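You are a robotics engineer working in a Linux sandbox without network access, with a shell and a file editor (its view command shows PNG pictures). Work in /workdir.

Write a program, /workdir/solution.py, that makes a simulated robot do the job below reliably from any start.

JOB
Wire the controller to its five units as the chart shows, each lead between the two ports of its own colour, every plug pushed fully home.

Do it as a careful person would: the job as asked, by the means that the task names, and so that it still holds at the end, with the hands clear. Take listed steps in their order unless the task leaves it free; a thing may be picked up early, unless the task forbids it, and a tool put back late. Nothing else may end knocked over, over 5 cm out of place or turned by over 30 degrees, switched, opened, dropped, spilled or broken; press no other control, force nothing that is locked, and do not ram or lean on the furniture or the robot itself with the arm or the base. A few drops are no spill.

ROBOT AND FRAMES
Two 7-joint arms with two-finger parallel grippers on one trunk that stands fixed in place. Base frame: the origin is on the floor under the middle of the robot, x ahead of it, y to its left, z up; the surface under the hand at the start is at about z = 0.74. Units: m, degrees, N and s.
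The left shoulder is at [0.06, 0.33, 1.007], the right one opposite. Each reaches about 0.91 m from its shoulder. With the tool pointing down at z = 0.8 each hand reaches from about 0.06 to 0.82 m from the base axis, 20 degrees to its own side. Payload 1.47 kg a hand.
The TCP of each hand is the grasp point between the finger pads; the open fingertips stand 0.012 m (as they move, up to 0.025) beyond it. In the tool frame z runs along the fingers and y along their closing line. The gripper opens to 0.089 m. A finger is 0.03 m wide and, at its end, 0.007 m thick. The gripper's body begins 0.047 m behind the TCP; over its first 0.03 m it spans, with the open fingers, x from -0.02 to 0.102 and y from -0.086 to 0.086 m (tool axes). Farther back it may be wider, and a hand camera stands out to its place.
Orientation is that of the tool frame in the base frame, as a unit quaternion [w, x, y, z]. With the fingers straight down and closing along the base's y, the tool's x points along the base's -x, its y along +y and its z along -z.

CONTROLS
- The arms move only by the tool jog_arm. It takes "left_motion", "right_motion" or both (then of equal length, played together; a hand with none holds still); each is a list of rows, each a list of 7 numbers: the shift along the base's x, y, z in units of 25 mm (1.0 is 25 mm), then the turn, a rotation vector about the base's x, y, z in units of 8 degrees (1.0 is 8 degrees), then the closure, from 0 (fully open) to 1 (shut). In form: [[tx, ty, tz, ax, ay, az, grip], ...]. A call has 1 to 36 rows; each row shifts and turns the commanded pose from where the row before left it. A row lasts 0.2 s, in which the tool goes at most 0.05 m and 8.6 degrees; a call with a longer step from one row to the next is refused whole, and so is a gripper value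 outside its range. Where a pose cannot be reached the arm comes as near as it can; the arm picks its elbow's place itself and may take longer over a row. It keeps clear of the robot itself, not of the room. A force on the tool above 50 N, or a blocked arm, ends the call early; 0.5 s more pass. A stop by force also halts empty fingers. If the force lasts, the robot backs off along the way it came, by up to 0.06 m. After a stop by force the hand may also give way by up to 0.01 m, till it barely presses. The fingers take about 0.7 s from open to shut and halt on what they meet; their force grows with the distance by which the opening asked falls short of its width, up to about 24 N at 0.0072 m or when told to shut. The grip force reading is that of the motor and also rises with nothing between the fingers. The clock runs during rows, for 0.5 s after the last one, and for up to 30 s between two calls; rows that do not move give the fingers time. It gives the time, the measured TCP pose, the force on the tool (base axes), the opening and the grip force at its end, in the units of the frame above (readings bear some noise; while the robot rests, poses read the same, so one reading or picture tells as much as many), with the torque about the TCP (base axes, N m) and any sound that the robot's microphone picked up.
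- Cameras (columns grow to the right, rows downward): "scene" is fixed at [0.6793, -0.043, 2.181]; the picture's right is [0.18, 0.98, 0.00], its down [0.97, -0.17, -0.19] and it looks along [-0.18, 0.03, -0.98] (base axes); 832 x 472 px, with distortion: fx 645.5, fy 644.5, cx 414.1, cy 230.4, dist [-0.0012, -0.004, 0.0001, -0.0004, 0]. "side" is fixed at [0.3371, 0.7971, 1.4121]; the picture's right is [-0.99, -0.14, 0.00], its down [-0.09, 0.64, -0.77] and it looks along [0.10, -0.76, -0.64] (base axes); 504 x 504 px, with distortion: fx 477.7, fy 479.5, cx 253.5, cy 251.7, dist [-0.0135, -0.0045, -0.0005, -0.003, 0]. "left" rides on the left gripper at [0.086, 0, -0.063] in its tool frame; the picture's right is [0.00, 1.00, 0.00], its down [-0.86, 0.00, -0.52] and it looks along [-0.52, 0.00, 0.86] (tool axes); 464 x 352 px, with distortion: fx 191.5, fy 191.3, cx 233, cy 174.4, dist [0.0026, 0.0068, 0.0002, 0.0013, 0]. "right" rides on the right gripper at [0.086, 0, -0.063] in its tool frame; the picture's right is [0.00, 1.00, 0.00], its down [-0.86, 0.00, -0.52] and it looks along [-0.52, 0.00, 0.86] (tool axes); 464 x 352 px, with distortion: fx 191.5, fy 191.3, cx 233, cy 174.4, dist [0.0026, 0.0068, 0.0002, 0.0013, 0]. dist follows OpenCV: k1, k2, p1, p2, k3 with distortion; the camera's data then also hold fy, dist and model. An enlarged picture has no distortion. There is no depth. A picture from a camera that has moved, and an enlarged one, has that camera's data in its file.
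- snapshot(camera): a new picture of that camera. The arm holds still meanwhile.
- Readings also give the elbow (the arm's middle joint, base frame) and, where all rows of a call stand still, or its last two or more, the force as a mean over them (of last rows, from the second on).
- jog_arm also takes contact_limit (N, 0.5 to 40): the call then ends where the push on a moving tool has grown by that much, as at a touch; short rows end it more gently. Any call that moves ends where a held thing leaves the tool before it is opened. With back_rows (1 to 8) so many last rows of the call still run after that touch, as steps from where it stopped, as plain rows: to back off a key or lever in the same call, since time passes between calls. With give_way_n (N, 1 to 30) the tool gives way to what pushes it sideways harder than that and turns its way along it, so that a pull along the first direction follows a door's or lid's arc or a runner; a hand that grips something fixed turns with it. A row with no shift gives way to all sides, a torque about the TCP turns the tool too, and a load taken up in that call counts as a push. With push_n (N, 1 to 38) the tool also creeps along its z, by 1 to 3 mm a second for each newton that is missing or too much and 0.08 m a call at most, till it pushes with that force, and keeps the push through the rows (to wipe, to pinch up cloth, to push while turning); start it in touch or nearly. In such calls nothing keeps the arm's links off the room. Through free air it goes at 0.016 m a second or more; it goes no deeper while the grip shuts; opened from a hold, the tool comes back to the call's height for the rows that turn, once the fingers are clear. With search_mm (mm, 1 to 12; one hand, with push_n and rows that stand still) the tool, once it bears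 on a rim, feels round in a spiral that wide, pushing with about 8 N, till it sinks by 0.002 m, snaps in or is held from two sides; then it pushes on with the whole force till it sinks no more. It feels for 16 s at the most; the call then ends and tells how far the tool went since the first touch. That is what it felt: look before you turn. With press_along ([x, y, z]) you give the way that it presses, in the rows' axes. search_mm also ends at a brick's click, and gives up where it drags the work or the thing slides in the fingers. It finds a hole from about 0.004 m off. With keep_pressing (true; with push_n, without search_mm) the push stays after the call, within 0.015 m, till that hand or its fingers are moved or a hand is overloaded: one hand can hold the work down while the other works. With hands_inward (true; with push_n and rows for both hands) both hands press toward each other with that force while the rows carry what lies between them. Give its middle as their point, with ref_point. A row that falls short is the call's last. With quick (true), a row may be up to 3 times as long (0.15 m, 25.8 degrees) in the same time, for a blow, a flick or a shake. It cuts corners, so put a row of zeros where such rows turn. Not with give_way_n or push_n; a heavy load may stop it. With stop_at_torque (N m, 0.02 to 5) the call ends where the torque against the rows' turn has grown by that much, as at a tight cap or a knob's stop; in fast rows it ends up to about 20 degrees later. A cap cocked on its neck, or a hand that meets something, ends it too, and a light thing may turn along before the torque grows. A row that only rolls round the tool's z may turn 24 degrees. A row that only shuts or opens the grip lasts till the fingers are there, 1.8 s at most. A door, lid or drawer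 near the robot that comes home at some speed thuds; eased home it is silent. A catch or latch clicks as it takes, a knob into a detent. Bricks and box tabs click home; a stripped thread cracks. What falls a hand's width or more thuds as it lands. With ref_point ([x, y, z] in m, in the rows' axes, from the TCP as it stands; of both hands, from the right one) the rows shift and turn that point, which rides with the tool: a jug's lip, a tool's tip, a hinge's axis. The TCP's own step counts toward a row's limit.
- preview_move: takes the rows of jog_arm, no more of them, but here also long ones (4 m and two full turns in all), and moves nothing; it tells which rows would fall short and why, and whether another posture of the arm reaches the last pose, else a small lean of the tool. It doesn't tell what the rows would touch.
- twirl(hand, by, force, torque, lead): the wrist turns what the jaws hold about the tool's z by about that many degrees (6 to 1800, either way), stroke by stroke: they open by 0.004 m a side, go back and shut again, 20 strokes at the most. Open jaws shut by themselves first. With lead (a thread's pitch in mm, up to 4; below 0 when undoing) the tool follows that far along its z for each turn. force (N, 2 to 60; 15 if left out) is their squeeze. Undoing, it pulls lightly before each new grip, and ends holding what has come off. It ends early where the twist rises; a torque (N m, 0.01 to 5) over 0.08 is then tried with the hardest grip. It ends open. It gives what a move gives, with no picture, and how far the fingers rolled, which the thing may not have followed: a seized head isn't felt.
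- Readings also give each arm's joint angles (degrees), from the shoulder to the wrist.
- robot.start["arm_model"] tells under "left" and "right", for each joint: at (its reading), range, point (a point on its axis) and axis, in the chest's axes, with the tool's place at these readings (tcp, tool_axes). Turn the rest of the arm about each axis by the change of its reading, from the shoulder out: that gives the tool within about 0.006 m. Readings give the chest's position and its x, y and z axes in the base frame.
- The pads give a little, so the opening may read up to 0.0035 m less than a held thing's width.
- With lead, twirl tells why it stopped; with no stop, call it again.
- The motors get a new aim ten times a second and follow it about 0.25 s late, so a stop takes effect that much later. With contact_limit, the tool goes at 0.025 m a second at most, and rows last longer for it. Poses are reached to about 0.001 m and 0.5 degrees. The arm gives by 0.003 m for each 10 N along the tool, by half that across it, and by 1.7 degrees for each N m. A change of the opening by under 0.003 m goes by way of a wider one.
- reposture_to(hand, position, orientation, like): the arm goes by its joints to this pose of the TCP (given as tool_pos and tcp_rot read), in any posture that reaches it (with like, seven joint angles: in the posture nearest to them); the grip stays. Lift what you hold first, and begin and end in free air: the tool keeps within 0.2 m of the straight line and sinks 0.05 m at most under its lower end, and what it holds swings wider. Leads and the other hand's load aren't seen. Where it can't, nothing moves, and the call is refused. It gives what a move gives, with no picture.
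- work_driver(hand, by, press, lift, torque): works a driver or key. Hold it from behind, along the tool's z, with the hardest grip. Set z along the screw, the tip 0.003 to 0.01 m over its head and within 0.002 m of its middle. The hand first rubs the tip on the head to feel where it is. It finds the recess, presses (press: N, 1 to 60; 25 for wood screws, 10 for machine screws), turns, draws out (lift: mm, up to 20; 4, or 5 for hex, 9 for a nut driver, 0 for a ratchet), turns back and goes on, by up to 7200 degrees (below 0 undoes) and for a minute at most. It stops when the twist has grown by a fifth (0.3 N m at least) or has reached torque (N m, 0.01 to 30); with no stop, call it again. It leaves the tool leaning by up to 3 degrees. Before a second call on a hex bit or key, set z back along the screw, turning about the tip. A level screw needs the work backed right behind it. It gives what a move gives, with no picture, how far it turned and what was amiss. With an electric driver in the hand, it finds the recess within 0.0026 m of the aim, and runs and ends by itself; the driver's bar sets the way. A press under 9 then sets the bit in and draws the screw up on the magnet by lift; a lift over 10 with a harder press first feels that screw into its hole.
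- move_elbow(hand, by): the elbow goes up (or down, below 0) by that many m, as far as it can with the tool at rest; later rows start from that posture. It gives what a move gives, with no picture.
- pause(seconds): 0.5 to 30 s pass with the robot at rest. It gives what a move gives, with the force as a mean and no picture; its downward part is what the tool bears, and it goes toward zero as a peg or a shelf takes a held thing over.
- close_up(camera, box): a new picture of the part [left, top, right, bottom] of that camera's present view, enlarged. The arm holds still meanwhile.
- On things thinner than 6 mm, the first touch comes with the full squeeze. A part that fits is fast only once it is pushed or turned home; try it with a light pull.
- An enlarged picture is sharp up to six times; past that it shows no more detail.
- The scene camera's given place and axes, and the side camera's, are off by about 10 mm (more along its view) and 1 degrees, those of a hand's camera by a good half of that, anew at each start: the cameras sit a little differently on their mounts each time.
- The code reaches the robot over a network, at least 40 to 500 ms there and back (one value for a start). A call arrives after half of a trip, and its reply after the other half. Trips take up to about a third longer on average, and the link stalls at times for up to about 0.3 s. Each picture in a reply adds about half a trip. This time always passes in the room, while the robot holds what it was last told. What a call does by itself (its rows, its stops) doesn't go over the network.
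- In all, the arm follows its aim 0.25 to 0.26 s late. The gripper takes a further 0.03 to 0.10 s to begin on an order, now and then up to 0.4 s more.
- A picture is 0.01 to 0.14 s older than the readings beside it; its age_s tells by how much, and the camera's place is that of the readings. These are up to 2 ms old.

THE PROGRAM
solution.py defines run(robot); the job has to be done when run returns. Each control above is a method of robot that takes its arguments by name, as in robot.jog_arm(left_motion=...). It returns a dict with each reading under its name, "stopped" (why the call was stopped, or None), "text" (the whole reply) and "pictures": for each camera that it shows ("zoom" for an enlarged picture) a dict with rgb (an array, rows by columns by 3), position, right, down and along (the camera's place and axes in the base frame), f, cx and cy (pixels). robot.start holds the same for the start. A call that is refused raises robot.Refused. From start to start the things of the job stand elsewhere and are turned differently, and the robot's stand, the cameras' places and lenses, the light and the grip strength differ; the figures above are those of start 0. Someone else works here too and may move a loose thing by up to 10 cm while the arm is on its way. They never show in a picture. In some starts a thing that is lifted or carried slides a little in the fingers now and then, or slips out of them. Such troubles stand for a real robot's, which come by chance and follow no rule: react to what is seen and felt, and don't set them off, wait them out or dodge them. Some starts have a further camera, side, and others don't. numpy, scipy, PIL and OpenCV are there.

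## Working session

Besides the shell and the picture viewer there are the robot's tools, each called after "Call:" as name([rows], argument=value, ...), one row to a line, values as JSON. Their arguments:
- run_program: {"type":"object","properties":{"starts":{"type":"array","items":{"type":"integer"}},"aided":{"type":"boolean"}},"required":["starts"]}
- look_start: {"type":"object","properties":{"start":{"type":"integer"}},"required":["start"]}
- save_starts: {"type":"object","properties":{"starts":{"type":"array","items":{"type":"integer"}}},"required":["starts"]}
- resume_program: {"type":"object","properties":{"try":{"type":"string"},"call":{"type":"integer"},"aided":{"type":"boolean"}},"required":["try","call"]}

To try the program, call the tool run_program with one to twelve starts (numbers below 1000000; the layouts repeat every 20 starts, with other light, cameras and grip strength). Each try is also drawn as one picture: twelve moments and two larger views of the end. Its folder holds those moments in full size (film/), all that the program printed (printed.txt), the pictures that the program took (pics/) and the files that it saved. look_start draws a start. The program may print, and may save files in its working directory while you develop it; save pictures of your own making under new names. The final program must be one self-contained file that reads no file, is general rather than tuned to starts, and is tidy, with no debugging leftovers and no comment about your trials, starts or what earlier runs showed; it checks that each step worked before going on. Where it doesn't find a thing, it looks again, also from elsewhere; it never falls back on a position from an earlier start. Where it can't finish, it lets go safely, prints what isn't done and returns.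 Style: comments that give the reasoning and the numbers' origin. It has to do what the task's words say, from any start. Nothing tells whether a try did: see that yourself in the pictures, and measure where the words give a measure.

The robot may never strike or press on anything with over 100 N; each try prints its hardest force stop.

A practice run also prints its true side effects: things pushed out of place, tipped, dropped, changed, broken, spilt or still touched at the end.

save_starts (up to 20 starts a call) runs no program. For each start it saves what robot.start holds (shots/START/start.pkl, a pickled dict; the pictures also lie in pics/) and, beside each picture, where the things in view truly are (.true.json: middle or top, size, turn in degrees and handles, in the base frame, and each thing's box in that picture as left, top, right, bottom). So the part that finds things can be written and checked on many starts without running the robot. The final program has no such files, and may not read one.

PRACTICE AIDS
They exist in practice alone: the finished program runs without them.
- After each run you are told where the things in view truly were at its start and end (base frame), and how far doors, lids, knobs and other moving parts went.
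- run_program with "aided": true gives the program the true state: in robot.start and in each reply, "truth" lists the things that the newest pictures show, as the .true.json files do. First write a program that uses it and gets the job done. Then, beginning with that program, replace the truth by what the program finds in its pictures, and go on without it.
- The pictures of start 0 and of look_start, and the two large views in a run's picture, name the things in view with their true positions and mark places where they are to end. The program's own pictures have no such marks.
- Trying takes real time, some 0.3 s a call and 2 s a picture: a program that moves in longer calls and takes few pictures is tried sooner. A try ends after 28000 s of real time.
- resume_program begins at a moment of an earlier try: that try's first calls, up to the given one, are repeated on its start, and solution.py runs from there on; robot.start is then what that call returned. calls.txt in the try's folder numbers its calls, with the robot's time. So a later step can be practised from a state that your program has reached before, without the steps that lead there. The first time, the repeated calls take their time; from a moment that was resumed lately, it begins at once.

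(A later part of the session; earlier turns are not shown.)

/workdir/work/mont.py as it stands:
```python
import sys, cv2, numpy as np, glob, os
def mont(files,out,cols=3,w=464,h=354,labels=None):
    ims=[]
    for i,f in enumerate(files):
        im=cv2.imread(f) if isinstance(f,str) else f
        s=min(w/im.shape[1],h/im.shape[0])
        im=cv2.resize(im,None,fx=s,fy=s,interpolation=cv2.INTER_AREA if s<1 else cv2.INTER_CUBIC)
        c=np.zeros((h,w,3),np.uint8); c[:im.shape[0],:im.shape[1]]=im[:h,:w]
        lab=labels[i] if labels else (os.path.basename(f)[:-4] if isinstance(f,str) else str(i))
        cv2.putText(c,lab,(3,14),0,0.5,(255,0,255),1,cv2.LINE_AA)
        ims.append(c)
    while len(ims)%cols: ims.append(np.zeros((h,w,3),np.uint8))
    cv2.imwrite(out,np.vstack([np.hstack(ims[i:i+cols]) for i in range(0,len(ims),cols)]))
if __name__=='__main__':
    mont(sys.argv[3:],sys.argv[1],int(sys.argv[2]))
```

View /workdir/work/m.png

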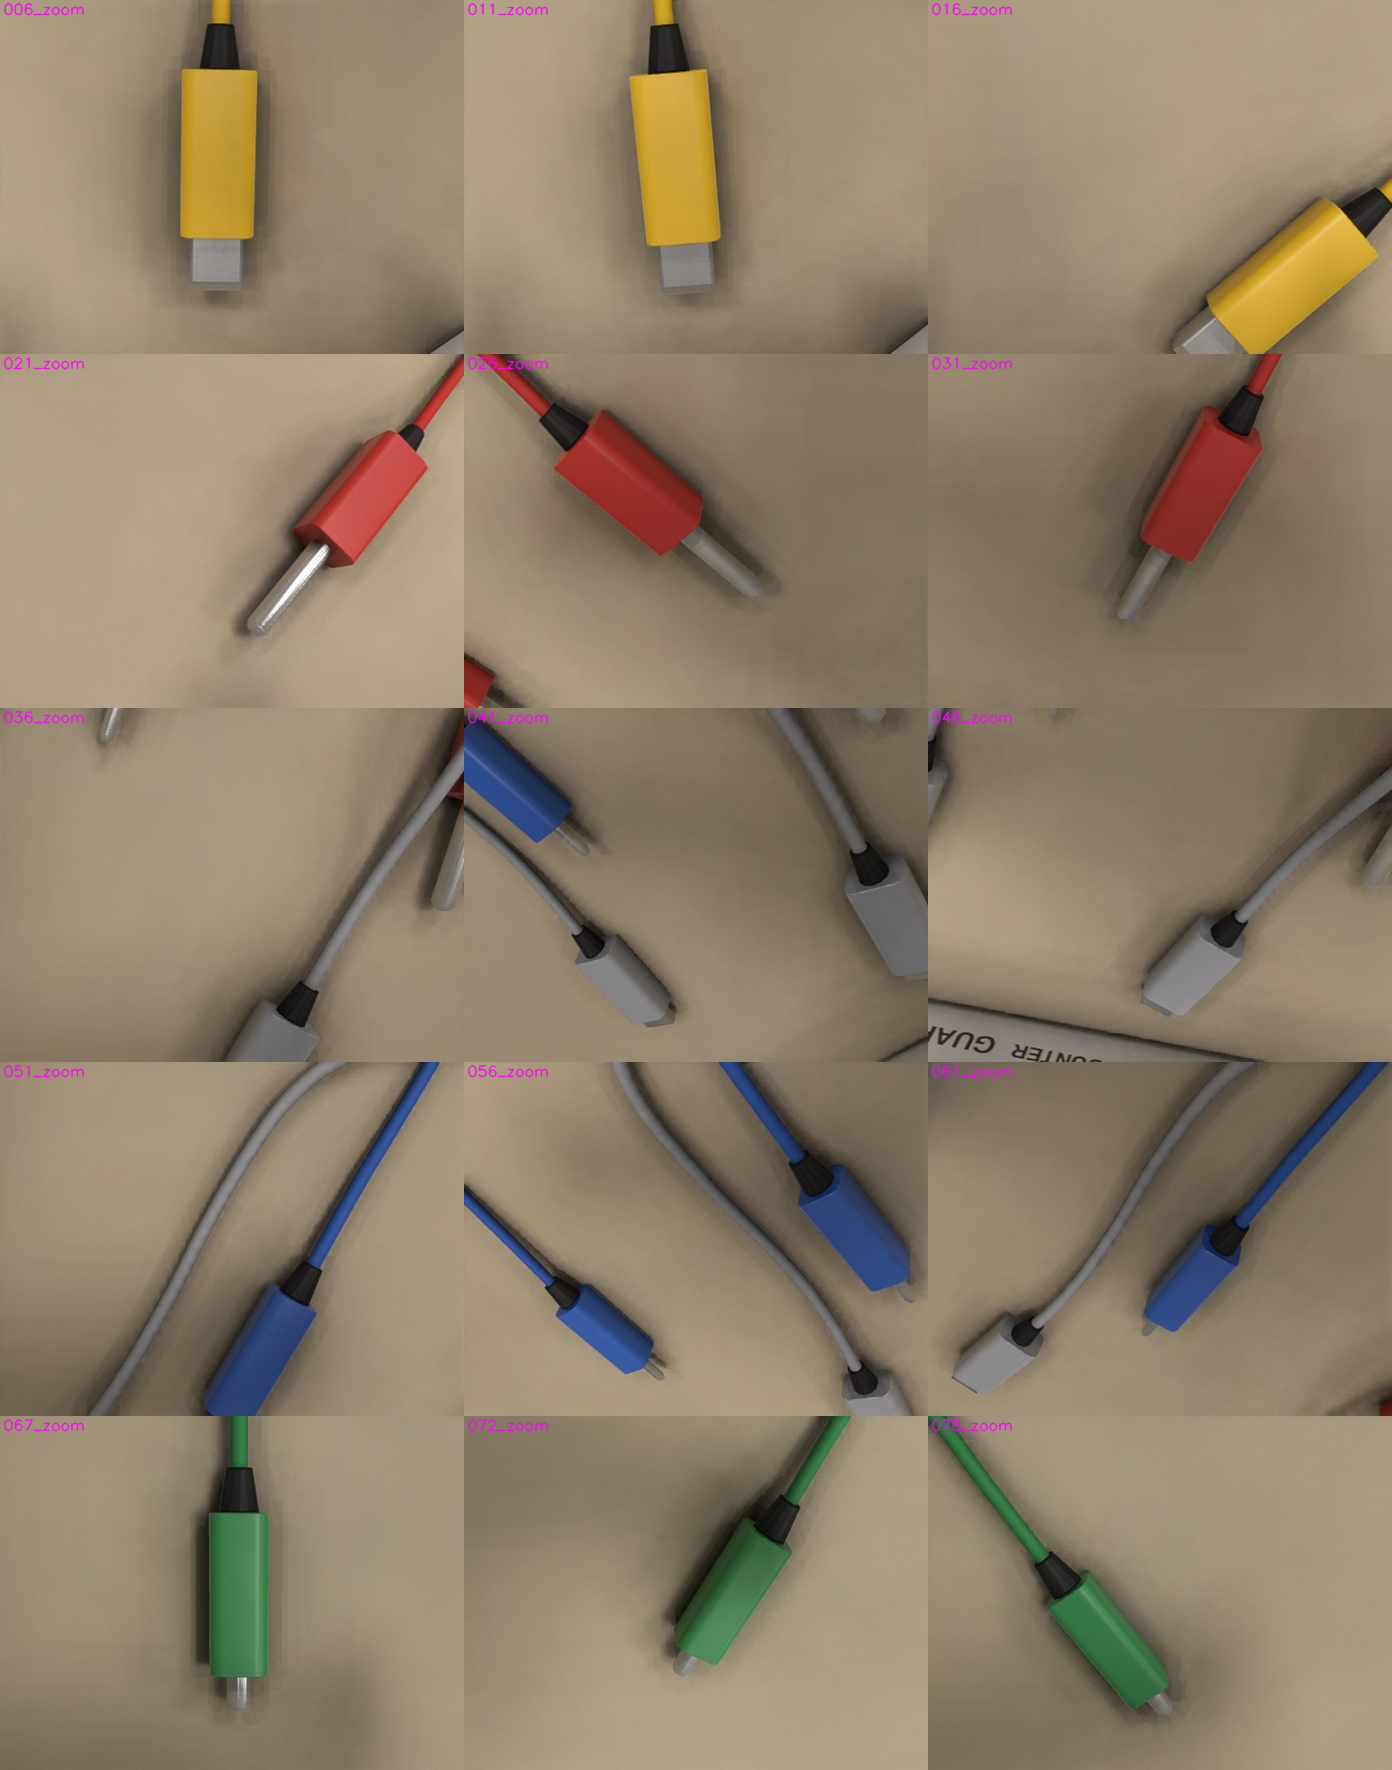

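```bash
cd /workdir; sed -n 1,16p runs/005_start0/printed.txt | cut -c1-420; python3 - <<'EOF'
import pickle,numpy as np
log=pickle.load(open('runs/005_start0/log.pkl','rb'))
print(log[0].keys())
EOF
```

```text
{'name': 'red plug', 'centre': [0.502, 0.189, 0.748], 'size': [0.016, 0.016, 0.076], 'yaw': -102.0, 'tilt': 90, 'foot_top_z': [0.74, 0.756]}
move right [ 0.35 -0.45  1.  ] err mm [-1.8 -0.7  0.1] [ 0.23 -0.11  0.11] F [-0.1, -0.2, 0.6] w 0.0887 None t 2.4
move left [0.4147 0.2051 1.066 ] err mm [ 0.3 -0.4  0.2] [-0.11 -0.11  0.  ] F [0.5, 1.0, -0.4] w 0.089 None t 3.6
move left [0.576  0.3029 0.8326] err mm [ 1.4 -1.1 -0.4] [-0.23 -0.08  0.01] F [-0.4, 0.0, -0.5] w 0.089 None t 7.3
move left [0.576  0.3029 0.8026] err mm [0.2 0.7 3.6] [ 0.3  -0.45  0.76] F [-6.0, 4.2, 7.0] w 0.0896 None t 8.8
move left [0.576  0.3029 0.8326] err mm [ 0.8 -3.5 -0.6] [-0.32 -0.07  0.18] F [-0.4, -0.2, 0.2] w 0.0889 None t 11.4
move left [0.5484 0.3473 0.856 ] err mm [ 25.4 -41.6 -22.5] [33.17 16.16 46.28] F [0.2, 0.4, -0.2] w 0.0889 None t 12.7
move left [0.5484 0.3473 0.826 ] err mm [ 24.2 -41.3 -21.1] [33.08 16.11 46.55] F [-3.5, 0.9, 4.5] w 0.0897 None t 14.2
move left [0.5484 0.3473 0.856 ] err mm [ 23.9 -41.9 -22.7] [33.08 16.22 46.16] F [0.5, 0.0, -0.7] w 0.0884 None t 16.1
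move left [0.535  0.3338 0.8577] err mm [ 24.8 -41.  -21.2] [ 9.42 33.74 47.53] F [-0.4, -1.3, 0.1] w 0.0884 None t 18.8
move left [0.535  0.3338 0.8277] err mm [ 25.  -40.9 -21.6] [ 9.59 33.8  47.3 ] F [-0.4, 0.5, 0.7] w 0.0884 None t 20.3
move left [0.535  0.3338 0.8577] err mm [ 23.6 -37.7 -20.5] [ 9.58 33.81 47.42] F [-0.4, 0.7, 0.1] w 0.0884 None t 22.1
move left [0.5363 0.1817 0.8326] err mm [ 28.7 -11.3 -13.1] [18.49 21.45 42.65] F [-0.4, 2.8, 3.1] w 0.0884 None t 24.1
move left [0.5363 0.1817 0.8026] err mm [ 37.6 -16.3  11.1] [15.99 16.51 42.7 ] F [-3.4, 3.5, 8.4] w 0.088 stopped in row 3 (left hand): the force on the tool passed its limit at 50 N (the readings are from after the stop); the commanded pose is now the measured one t 25.6
move left [0.5739 0.1654 0.8437] err mm [-1.1  0.6 -3.6] [0.42 1.17 0.04] F [-0.4, 0.0, -0.4] w 0.0889 None t 27.5
move left [0.4994 0.2122 0.856 ] err mm [13.7 -7.9 -5.9] [10.84  9.78 23.84] F [0.0, -0.1, -0.7] w 0.0889 None t 31.4
dict_keys(['stopped', 'text', '3.41 times; it has an f, cx and cy of its own', 'truth', 'pictures', 'cam', 'box', 'tag'])
```

View /workdir/runs/005_start0/film.png

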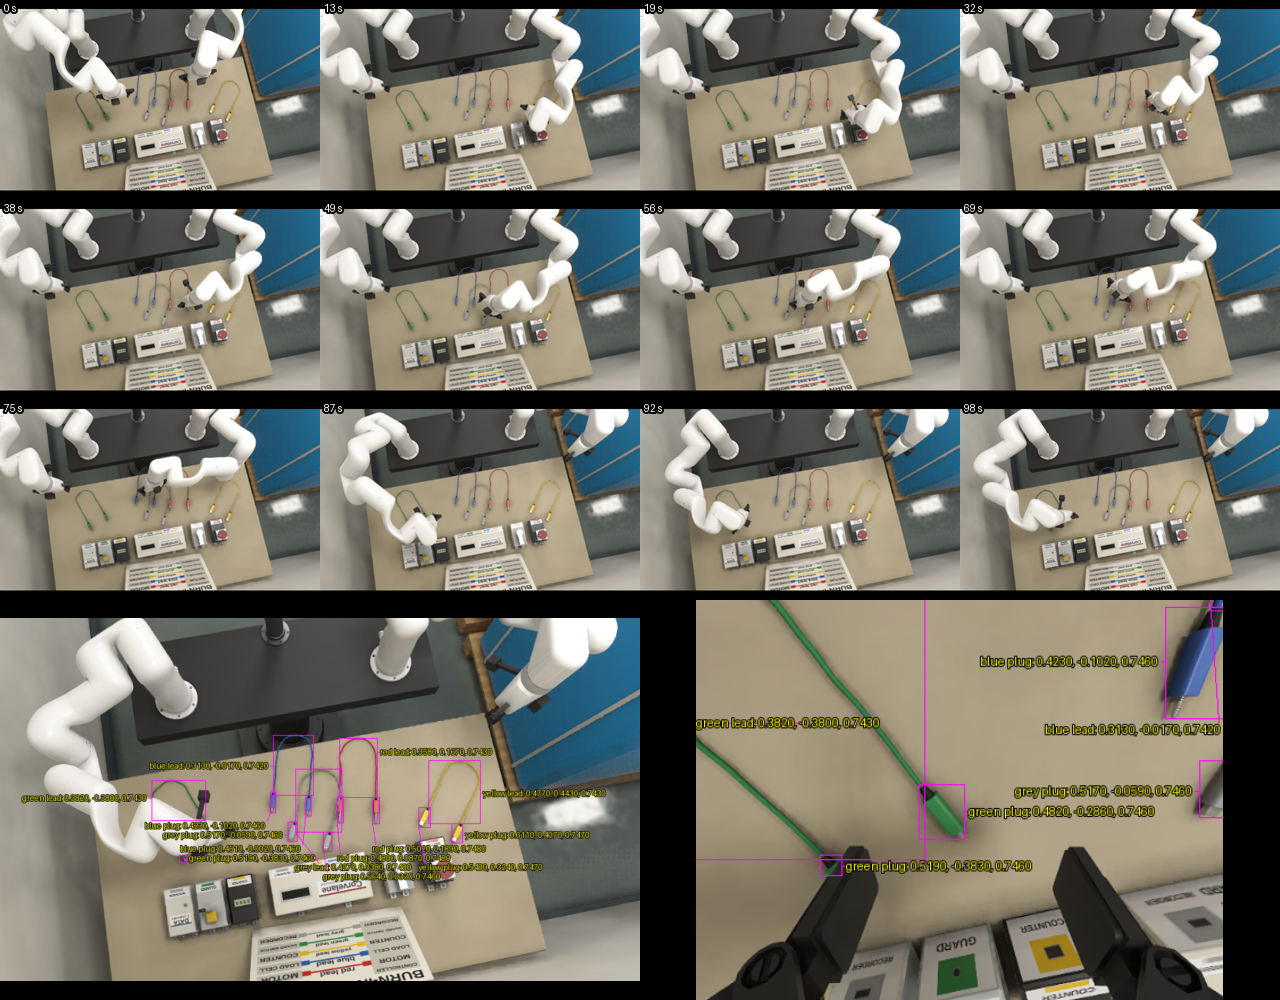

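```bash
cd /workdir; cat > work/rect.py <<'EOF'
import pickle, numpy as np, cv2, sys
from scipy.spatial.transform import Rotation as Rot
HE={'left':([2.3,2.15,7.8],[-0.61,-0.07,-0.33]),'right':([-1.0,0.1,4.2],[-0.33,-0.52,-0.52])}
def cam(p,h):
    R=np.array([p['right'],p['down'],p['along']]).T
    return p['position']+R@np.array(HE[h][0])*1e-3, R@Rot.from_rotvec(HE[h][1],degrees=True).as_matrix()
def proj(p,h,P):
    pc,Rc=cam(p,h); c=(P-pc)@Rc
    return c[...,:2]/c[...,2:]*p['f']+[p['cx'],p['cy']]
def rect(p,h,o,ex,ey,xs,ys):
    P=np.array(o)+xs[None,:,None]*np.array(ex)+ys[:,None,None]*np.array(ey)
    uv=proj(p,h,P).astype(np.float32)
    return cv2.remap(p['rgb'],uv[...,0],uv[...,1],cv2.INTER_CUBIC)[...,::-1].copy()
if __name__=='__main__':
    log=pickle.load(open('runs/005_start0/log.pkl','rb'))
    rows=[]
    for k,x,y,yaw,H in [(0,0.548,0.324,-37,14),(4,0.502,0.189,-12,16),(7,0.517,-0.059,-27,12),(10,0.451,-0.002,-16,13),(12,0.482,-0.286,21,13)]:
        e=log[k]; p=e['pictures']['zoom']; a=np.radians(yaw); row=[]
        for z in (H,H/2):
            im=rect(p,e['cam'],[x,y,0.74+z/1e3],[np.cos(a),np.sin(a),0],[np.sin(a),-np.cos(a),0],np.arange(-45,45,0.1)*1e-3,np.arange(-12,12,0.1)*1e-3)
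            for t in range(0,900,10): cv2.line(im,(t,0),(t,12 if (t-450)%50==0 else 5),(255,255,255),1)
            for t in range(-40,41,10): cv2.putText(im,str(t),(440+t*10,26),0,0.4,(255,255,255),1)
            for t in range(0,240,10): cv2.line(im,(0,t),(12 if (t-120)%50==0 else 5,t),(255,255,255),1)
            row.append(im)
        rows.append(np.hstack(row))
    cv2.imwrite('work/m.png',np.vstack(rows))
EOF
python3 work/rect.py
```

```text
(no output)
```

View /workdir/work/m.png

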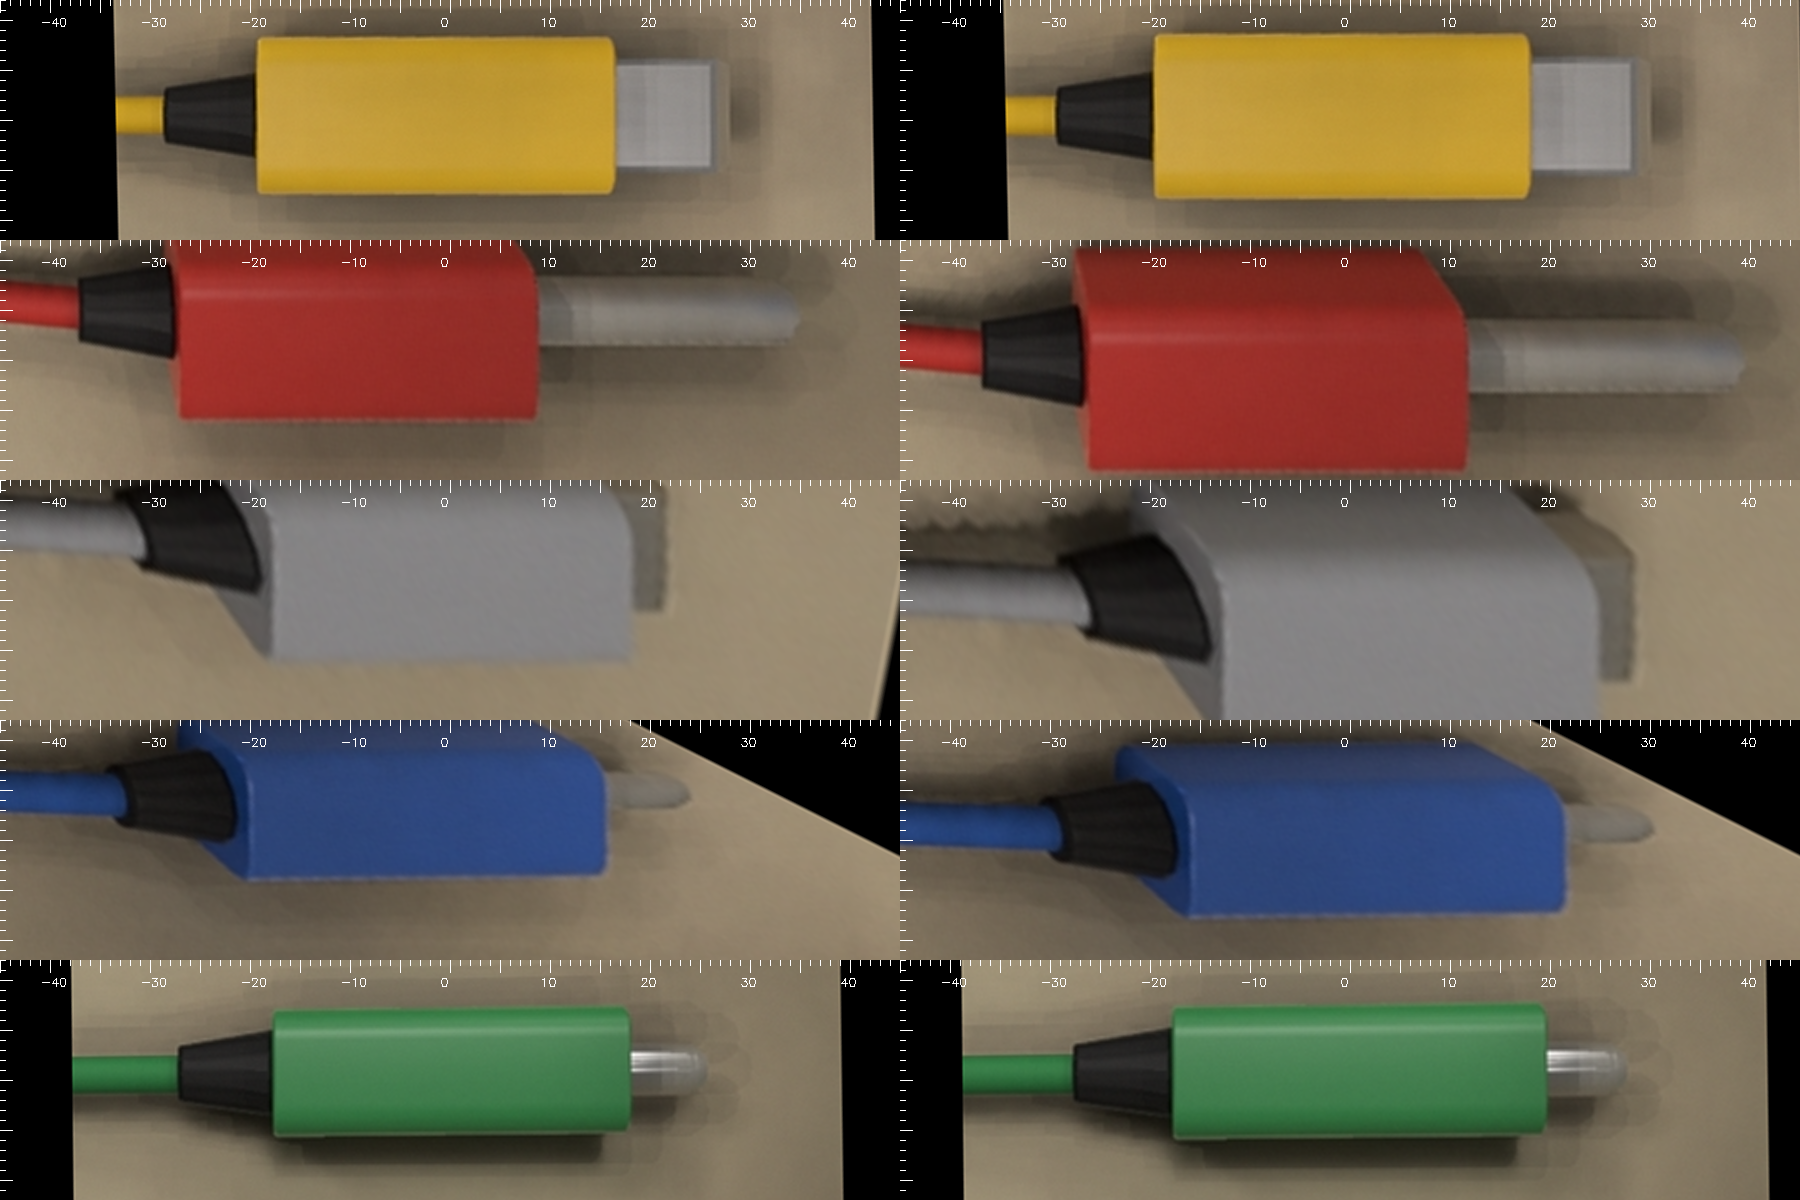

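```bash
cd /workdir; cat > work/base.py <<'EOF'
import math, pickle, time
import numpy as np, cv2
from scipy.spatial.transform import Rotation as Rot
np.set_printoptions(suppress=True,precision=4,linewidth=170)
def rot_of(q):
    return Rot.from_quat([q[1], q[2], q[3], q[0]]).as_matrix()
DOWN = np.diag([-1.0, 1.0, -1.0])
def tool_rot(yaw=0.0, pitch=0.0, roll=0.0):
    return Rot.from_euler('ZYX', [yaw, -pitch, roll], degrees=True).as_matrix() @ DOWN
def hd(yaw): return np.array([math.cos(math.radians(yaw)),math.sin(math.radians(yaw)),0])
class Bot:
    def __init__(s, robot):
        s.r = robot; s.last = robot.start; s.log=[]
        s.grip = {h:(0.0 if robot.start[h+'_gripper_force']<5 else 1.0) for h in ('left','right')}
    def pose(s,h):
        return np.array(s.last[h+'_tool_pos']), rot_of(s.last[h+'_tcp_rot'])
    def call(s,name,**kw):
        r = getattr(s.r,name)(**kw)
        if 'left_tool_pos' in r: s.last=r
        return r
    def show(s,h,tag=''):
        r=s.last
        extra=[l for l in r['text'].split('\n') if not any(l.startswith(k) for k in ('t:','left','right','chest'))]
        print(tag,h,r[h+'_tool_pos'],'F',r[h+'_ft_force'],'M',r[h+'_moment'],'w',r[h+'_width'],r[h+'_gripper_force'],'t',r['t'],extra)
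    def move(s,h,p,R=None,grip=None,step=0.04,hold=0,tag='move',**kw):
        p0,R0=s.pose(h)
        if R is None: R=R0
        if grip is not None: s.grip[h]=grip
        d = np.array(p)-p0; w = Rot.from_matrix(R@R0.T).as_rotvec(degrees=True)
        n = max(1,math.ceil(np.linalg.norm(d)/step),math.ceil(np.linalg.norm(w)/7.5))
        rows=[[*map(float,d/n/0.025),*map(float,w/n/8),float(s.grip[h])]]*n+[[0,0,0,0,0,0,s.grip[h]]]*hold
        for i in range(0,len(rows),36):
            r=s.call('jog_arm',**{h+'_motion':rows[i:i+36]},**kw)
        pm,Rm=s.pose(h)
        s.show(h,f'{tag} err {np.round((pm-p)*1e3,1)} {np.round(Rot.from_matrix(Rm@R.T).as_rotvec(degrees=True),1)}')
        return r
    def shift(s,h,d,n=1,hold=0,grip=None,tag='shift',**kw):
        if grip is not None: s.grip[h]=grip
        rows=[[*map(float,np.array(d)/n/0.025),0,0,0,float(s.grip[h])]]*n+[[0,0,0,0,0,0,s.grip[h]]]*hold
        r=s.call('jog_arm',**{h+'_motion':rows},**kw); s.show(h,tag); return r
    def snap(s,cam,box=None,tag=''):
        r = s.call('snapshot',camera=cam) if box is None else s.call('close_up',camera=cam,box=[int(b) for b in box])
        s.log.append(dict(r,cam=cam,box=box,tag=tag,state=s.last))
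        return list(r['pictures'].values())[0]
    def save(s,name='log.pkl'):
        pickle.dump(s.log,open(name,'wb'))
PLUG={'red':(16,16,30),'blue':(13,13,14),'yellow':(16,14,13),'green':(13,13,9.5),'grey':(17,12,9)}
def true_plugs(truth,col):
    out=[]
    for t in truth:
        if t['name']==col+' plug':
            yaw=t['yaw']+90
            out.append((np.array(t['centre'])-hd(yaw)*(PLUG[col][2]-10)/2e3,yaw))
    return out
def pick(b,h,col,c,yaw):
    R=tool_rot(yaw); g=c-hd(yaw)*0.003
    b.move(h,[g[0],g[1],0.90],R,grip=0.68)
    b.move(h,[g[0],g[1],0.79],R)
    b.snap(h,[172,190,292,300],'pre')
    b.move(h,[g[0],g[1],0.7675],R,step=0.015)
    b.shift(h,[0,0,0],grip=1.0,tag='close')
    b.snap(h,[172,190,292,300],'grasped')
    b.shift(h,[0,0,0.06],n=4,tag='lift')
    b.snap(h,[172,190,292,300],'lifted')
EOF
cat > work/e4.py <<'EOF'
def run(robot):
    b=Bot(robot)
    b.move('right',[0.35,-0.45,1.0],tool_rot())
    h='left'
    c,yaw=max(true_plugs(robot.start['truth'],'red'),key=lambda p:p[0][1])
    pick(b,h,'red',c,yaw)
    port=np.array([0.6152,0.0863,0.782])
    ahead=0.003+0.018+0.030; up=0.7675-0.748
    p=port+[-ahead-0.008,0,up]
    b.move(h,p+[-0.03,0,0.02],tool_rot(0))
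    b.move(h,p,tool_rot(0),step=0.02)
    b.move(h,p,tool_rot(0))
    b.snap(h,[172,190,292,300],'front')
    b.snap(h)
    b.snap('side',[100,180,300,380])
    for i in range(16):
        r=b.shift(h,[0.003,0,0],hold=3)
        if i in (2,8): b.snap(h,[172,190,292,300],'in')
        if r[h+'_ft_force'][0]<-22: break
    b.snap(h,[172,190,292,300],'home')
    b.snap('side',[100,180,300,380])
    for i in range(6):
        r=b.shift(h,[-0.001,0,0],hold=3)
        if r[h+'_ft_force'][0]>4: break
    b.shift(h,[0,0,0],grip=0.7,tag='open')
    b.shift(h,[0,0,0.05],n=3)
    b.snap(h,[132,150,332,300],'done')
    b.save()
EOF
cat work/base.py work/e4.py > solution.py
```

```text
(no output)
```

Call:
run_program(starts=[0], aided=true)

```text
start 0: the program ran to its end; ended at 64 s after 44 calls; force stops 0; side effects: none; picture: runs/006_start0/film.png
truly, at the start (base frame, m): red lead middle [0.358, 0.167, 0.743]; red plug middle [0.502, 0.189, 0.748], turned -102.0 degrees; red plug middle [0.48, 0.087, 0.748], turned -102.0 degrees; blue lead middle [0.313, -0.017, 0.742]; blue plug middle [0.451, -0.002, 0.746], turned -106.0 degrees; blue plug middle [0.423, -0.102, 0.746], turned -106.0 degrees; yellow lead middle [0.477, 0.443, 0.743]; yellow plug middle [0.611, 0.407, 0.747], turned -127.0 degrees; yellow plug middle [0.548, 0.324, 0.747], turned -127.0 degrees; green lead middle [0.382, -0.38, 0.743]; green plug middle [0.482, -0.286, 0.746], turned -69.0 degrees; green plug middle [0.519, -0.383, 0.746], turned -69.0 degrees; grey lead middle [0.427, 0.038, 0.748]; grey plug middle [0.564, 0.033, 0.746], turned -117.0 degrees; grey plug middle [0.517, -0.059, 0.746], turned -117.0 degrees
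truly, at the end (base frame, m): red lead middle [0.438, 0.144, 0.752]; red plug middle [0.606, 0.086, 0.782], turned -90.0 degrees; red plug middle [0.48, 0.087, 0.748], turned -102.0 degrees; blue lead middle [0.313, -0.017, 0.742]; blue plug middle [0.451, -0.002, 0.746], turned -106.0 degrees; blue plug middle [0.423, -0.102, 0.746], turned -106.0 degrees; yellow lead middle [0.477, 0.443, 0.743]; yellow plug middle [0.611, 0.407, 0.747], turned -127.0 degrees; yellow plug middle [0.548, 0.324, 0.747], turned -127.0 degrees; green lead middle [0.382, -0.38, 0.743]; green plug middle [0.482, -0.286, 0.746], turned -69.0 degrees; green plug middle [0.519, -0.383, 0.746], turned -69.0 degrees; grey lead middle [0.427, 0.038, 0.748]; grey plug middle [0.564, 0.033, 0.746], turned -117.0 degrees; grey plug middle [0.517, -0.059, 0.746], turned -117.0 degrees; wiring chart middle [0.871, -0.012, 0.873], turned -92.0 degrees
.6, -1.3] M [0.01, -0.02, 0.0] w 0.0159 23.7 t 16.7 []
shift left [0.5573, 0.0869, 0.8017] F [-0.7, 0.1, -0.2] M [0.02, 0.03, -0.01] w 0.0159 23.8 t 20.4 []
shift left [0.5596, 0.0874, 0.8025] F [-0.3, -0.2, -0.3] M [-0.02, 0.02, -0.01] w 0.0159 23.8 t 22.1 []
shift left [0.5632, 0.0867, 0.8027] F [1.1, -0.1, -1.1] M [-0.01, 0.0, 0.01] w 0.0159 24.2 t 23.8 []
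shift left [0.5647, 0.0871, 0.8029] F [-1.4, 0.9, -2.2] M [0.0, 0.09, -0.03] w 0.0159 24.0 t 26.2 []
shift left [0.5685, 0.0867, 0.8019] F [-0.4, -2.3, -2.8] M [-0.05, 0.17, -0.14] w 0.0159 23.7 t 27.9 []
shift left [0.5722, 0.0867, 0.802] F [-0.4, -1.7, -2.0] M [-0.06, 0.1, -0.07] w 0.0159 23.9 t 29.6 []
shift left [0.5746, 0.0863, 0.8019] F [-3.3, -1.3, -1.7] M [-0.02, 0.14, 0.0] w 0.0159 24.0 t 31.4 []
shift left [0.577, 0.0866, 0.802] F [-2.1, -0.9, -1.3] M [-0.02, 0.17, -0.05] w 0.0159 24.0 t 33.1 []
shift left [0.5806, 0.0863, 0.8018] F [-3.8, 0.6, -1.6] M [-0.02, 0.18, -0.05] w 0.0159 23.9 t 34.9 []
shift left [0.5819, 0.0865, 0.802] F [-6.4, 0.3, -0.6] M [-0.02, 0.16, -0.06] w 0.0159 24.0 t 37.2 []
shift left [0.5829, 0.0863, 0.8019] F [-10.3, 1.2, 0.8] M [0.06, 0.17, 0.03] w 0.0159 24.1 t 39.0 []
shift left [0.5866, 0.0864, 0.8022] F [-8.7, 0.3, 0.7] M [-0.07, 0.15, 0.02] w 0.0159 23.9 t 40.7 []
shift left [0.5893, 0.0863, 0.802] F [-8.6, 0.7, -0.1] M [0.0, 0.16, 0.05] w 0.0159 23.9 t 42.5 []
shift left [0.5917, 0.0865, 0.8019] F [-9.5, 0.6, -1.3] M [-0.02, 0.19, 0.0] w 0.0159 24.0 t 44.2 []
shift left [0.5936, 0.0864, 0.802] F [-13.5, 0.5, 1.8] M [0.03, 0.12, 0.04] w 0.0159 24.4 t 46.0 ['heard: snap']
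shift left [0.5938, 0.0863, 0.8021] F [-19.9, 1.4, 4.5] M [0.02, 0.16, 0.06] w 0.0159 23.4 t 47.8 []
shift left [0.5938, 0.0864, 0.802] F [-17.6, 0.8, 3.9] M [0.04, 0.19, 0.04] w 0.0159 23.9 t 50.7 []
shift left [0.5937, 0.0864, 0.8019] F [-15.5, 0.8, 3.0] M [0.02, 0.12, 0.05] w 0.0159 24.4 t 52.4 []
shift left [0.5937, 0.0863, 0.8019] F [-15.5, 0.6, 3.0] M [0.04, 0.12, 0.02] w 0.0159 23.5 t 54.1 []
shift left [0.5937, 0.0863, 0.8019] F [-13.0, 0.9, 1.2] M [0.02, 0.15, 0.03] w 0.0159 24.0 t 55.8 []
shift left [0.5937, 0.0864, 0.8018] F [-10.5, 0.1, 0.9] M [0.0, 0.18, 0.04] w 0.0159 23.4 t 57.6 []
shift left [0.5937, 0.0864, 0.8018] F [-7.2, -0.5, -1.1] M [0.01, 0.17, -0.02] w 0.0159 23.9 t 59.3 []
open left [0.5936, 0.0864, 0.8018] F [0.0, 0.3, -0.3] M [-0.02, 0.03, -0.01] w 0.027 0.0 t 62.0 []
shift left [0.5954, 0.0862, 0.8516] F [-0.3, -0.3, -0.9] M [0.03, -0.01, 0.01] w 0.027 0.2 t 63.6 []
```

```bash
cd /workdir; d=$(ls -d runs/*/ | tail -1); head -24 $d/printed.txt | cut -c1-220; python3 work/mont.py work/m.png 4 $(ls $d/pics/*.png | grep -v 000_ )
```

```text
move err [-1.8 -0.7  0.1] [ 0.2 -0.1  0.1] right [0.3482, -0.4507, 1.0001] F [-0.1, -0.2, 0.6] M [0.02, 0.02, -0.01] w 0.0887 0.1 t 2.4 []
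move err [-0.2  0.2 -0.7] [ 0.2 -0.   0.3] left [0.4891, 0.1919, 0.8993] F [1.0, -0.2, -0.4] M [-0.04, 0.04, 0.0] w 0.0287 0.0 t 4.3 []
move err [-0.5  0.4  1.1] [-0.1 -0.2 -0.2] left [0.4888, 0.1921, 0.7911] F [-1.0, 0.7, -0.3] M [0.01, -0.01, 0.0] w 0.0287 0.1 t 6.2 []
move err [ 0.6  0.6 -0.1] [-0.2  0.1  0.3] left [0.4899, 0.1923, 0.7674] F [0.0, 0.5, 0.2] M [-0.03, 0.0, -0.01] w 0.0287 0.0 t 8.1 []
close left [0.4898, 0.1924, 0.7676] F [-0.2, -0.7, -0.4] M [0.02, 0.0, 0.02] w 0.0159 23.8 t 9.6 []
lift left [0.4886, 0.1917, 0.8261] F [0.0, 0.2, -0.4] M [0.02, 0.0, 0.0] w 0.0159 23.9 t 12.1 []
move err [ 1.5 -1.3 -2.1] [ 0.3  0.  -0.3] left [0.5277, 0.085, 0.8194] F [0.1, -0.6, -0.4] M [0.0, 0.02, -0.05] w 0.0159 23.7 t 14.3 []
move err [ 1.3 -0.4  1.1] [ 0.2 -0.1  0. ] left [0.5575, 0.0859, 0.8026] F [0.0, -0.3, 0.1] M [-0.02, 0.0, 0.04] w 0.0159 24.2 t 15.6 []
move err [-1.5  0.  -0.1] [-0.3  0.   0. ] left [0.5547, 0.0863, 0.8014] F [-0.3, 0.6, -1.3] M [0.01, -0.02, 0.0] w 0.0159 23.7 t 16.7 []
shift left [0.5573, 0.0869, 0.8017] F [-0.7, 0.1, -0.2] M [0.02, 0.03, -0.01] w 0.0159 23.8 t 20.4 []
shift left [0.5596, 0.0874, 0.8025] F [-0.3, -0.2, -0.3] M [-0.02, 0.02, -0.01] w 0.0159 23.8 t 22.1 []
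shift left [0.5632, 0.0867, 0.8027] F [1.1, -0.1, -1.1] M [-0.01, 0.0, 0.01] w 0.0159 24.2 t 23.8 []
shift left [0.5647, 0.0871, 0.8029] F [-1.4, 0.9, -2.2] M [0.0, 0.09, -0.03] w 0.0159 24.0 t 26.2 []
shift left [0.5685, 0.0867, 0.8019] F [-0.4, -2.3, -2.8] M [-0.05, 0.17, -0.14] w 0.0159 23.7 t 27.9 []
shift left [0.5722, 0.0867, 0.802] F [-0.4, -1.7, -2.0] M [-0.06, 0.1, -0.07] w 0.0159 23.9 t 29.6 []
shift left [0.5746, 0.0863, 0.8019] F [-3.3, -1.3, -1.7] M [-0.02, 0.14, 0.0] w 0.0159 24.0 t 31.4 []
shift left [0.577, 0.0866, 0.802] F [-2.1, -0.9, -1.3] M [-0.02, 0.17, -0.05] w 0.0159 24.0 t 33.1 []
shift left [0.5806, 0.0863, 0.8018] F [-3.8, 0.6, -1.6] M [-0.02, 0.18, -0.05] w 0.0159 23.9 t 34.9 []
shift left [0.5819, 0.0865, 0.802] F [-6.4, 0.3, -0.6] M [-0.02, 0.16, -0.06] w 0.0159 24.0 t 37.2 []
shift left [0.5829, 0.0863, 0.8019] F [-10.3, 1.2, 0.8] M [0.06, 0.17, 0.03] w 0.0159 24.1 t 39.0 []
shift left [0.5866, 0.0864, 0.8022] F [-8.7, 0.3, 0.7] M [-0.07, 0.15, 0.02] w 0.0159 23.9 t 40.7 []
shift left [0.5893, 0.0863, 0.802] F [-8.6, 0.7, -0.1] M [0.0, 0.16, 0.05] w 0.0159 23.9 t 42.5 []
shift left [0.5917, 0.0865, 0.8019] F [-9.5, 0.6, -1.3] M [-0.02, 0.19, 0.0] w 0.0159 24.0 t 44.2 []
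shift left [0.5936, 0.0864, 0.802] F [-13.5, 0.5, 1.8] M [0.03, 0.12, 0.04] w 0.0159 24.4 t 46.0 ['heard: snap']
```

View /workdir/work/m.png

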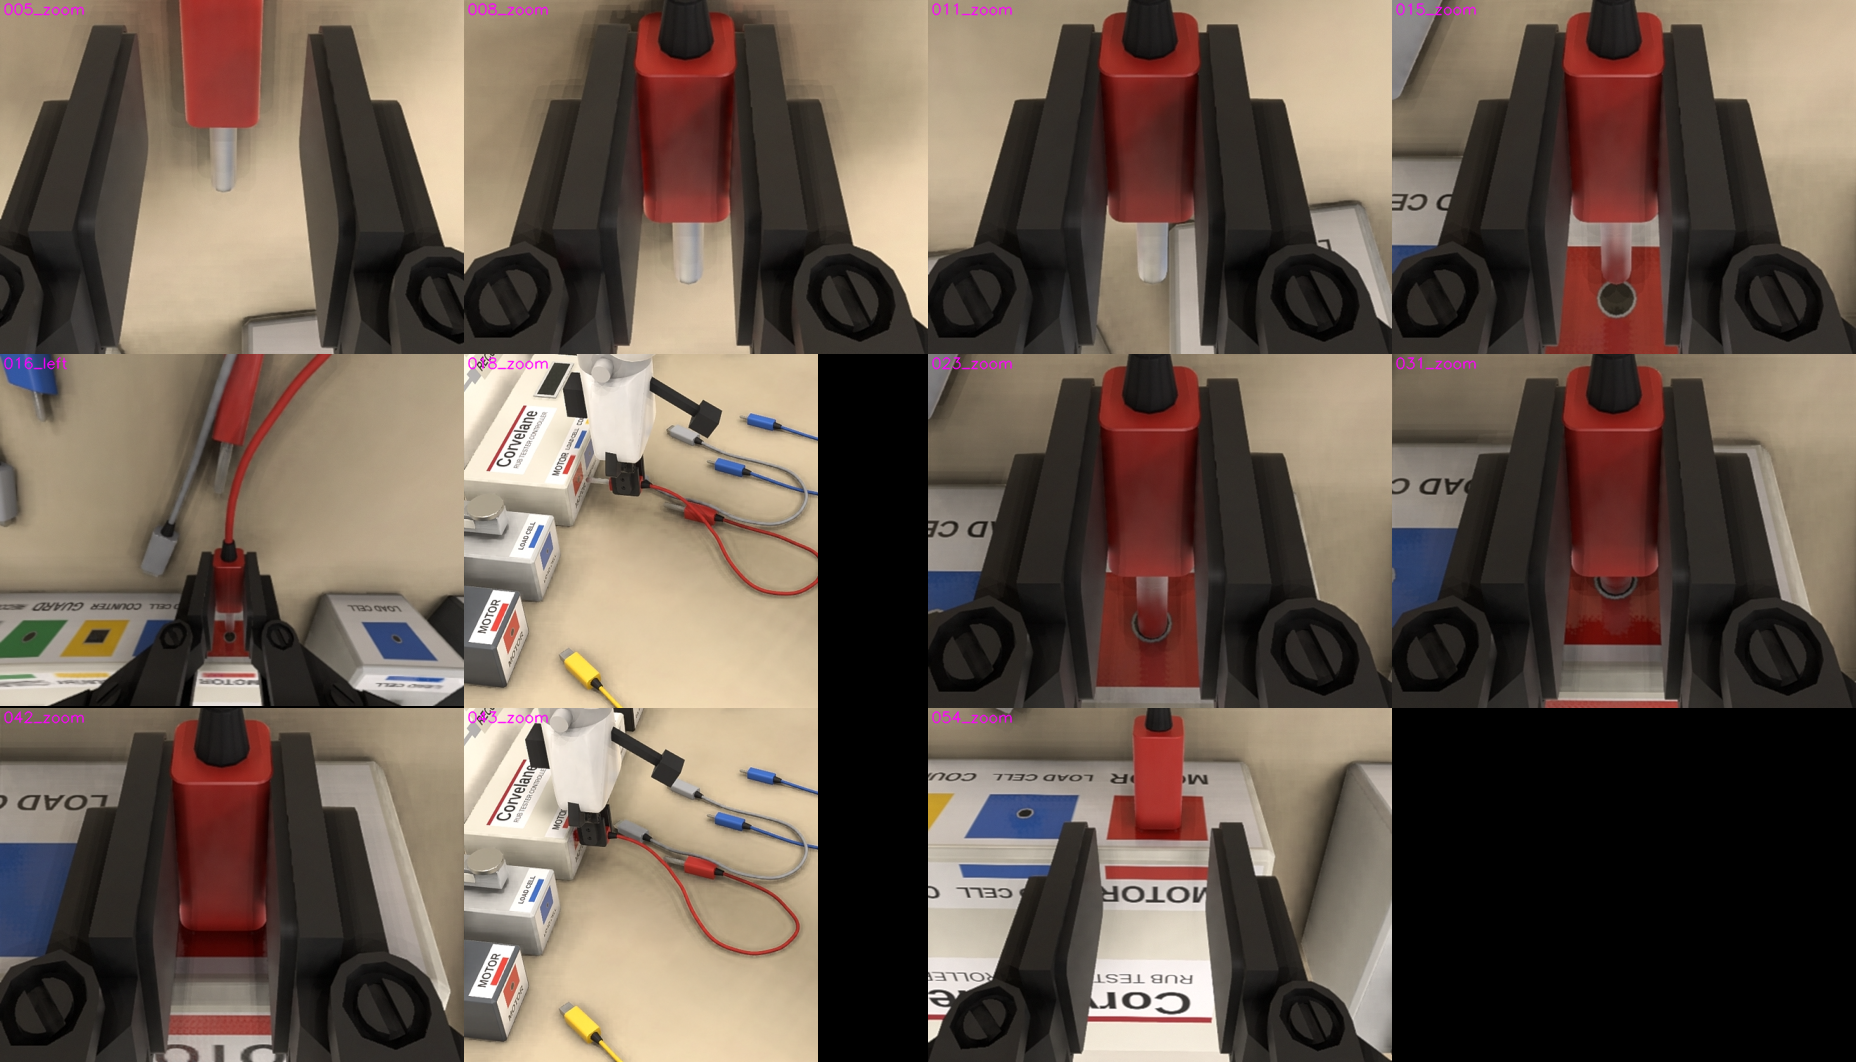

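```bash
cd /workdir; cat > work/e5.py <<'EOF'
def show_truth(b,cols):
    for t in b.log[-1]['truth']:
        if 'plug' in t['name'] and t['name'].split()[0] in cols: print('    ',t['name'],t['centre'],t['yaw']+90,t['tilt'],t['foot_top_z'])
def run(robot):
    b=Bot(robot)
    b.move('right',[0.30,-0.50,1.05],tool_rot())
    h='left'
    c,yaw=min(true_plugs(robot.start['truth'],'yellow'),key=lambda p:p[0][1])
    R=tool_rot(yaw); g=c-hd(yaw)*0.003
    b.move(h,[g[0],g[1],0.90],R,grip=0.68)
    b.move(h,[g[0],g[1],0.79],R)
    b.move(h,[g[0],g[1],0.7685],R,step=0.015)
    b.shift(h,[0,0,0],grip=1.0,tag='close')
    b.shift(h,[0,0,0.15],n=6,tag='lift')
    b.snap('side'); show_truth(b,['yellow','red'])
    for y in (0.1,-0.02,-0.15):
        b.move(h,[0.47,y,0.9],tool_rot(0),step=0.025)
        b.snap('side'); show_truth(b,['yellow','red'])
    b.move(h,[0.47,-0.15,0.79],tool_rot(0),step=0.025)
    b.move(h,[0.47,-0.15,0.769],tool_rot(0),step=0.01,contact_limit=4)
    b.shift(h,[0,0,0],grip=0.68,tag='open')
    b.shift(h,[0,0,0.15],n=6,tag='lift')
    b.move(h,[0.36,0.15,1.08],tool_rot(0))
    b.snap(h); show_truth(b,PLUG)
    b.save()
EOF
cat work/base.py work/e5.py > solution.py
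```

```text
(no output)
```

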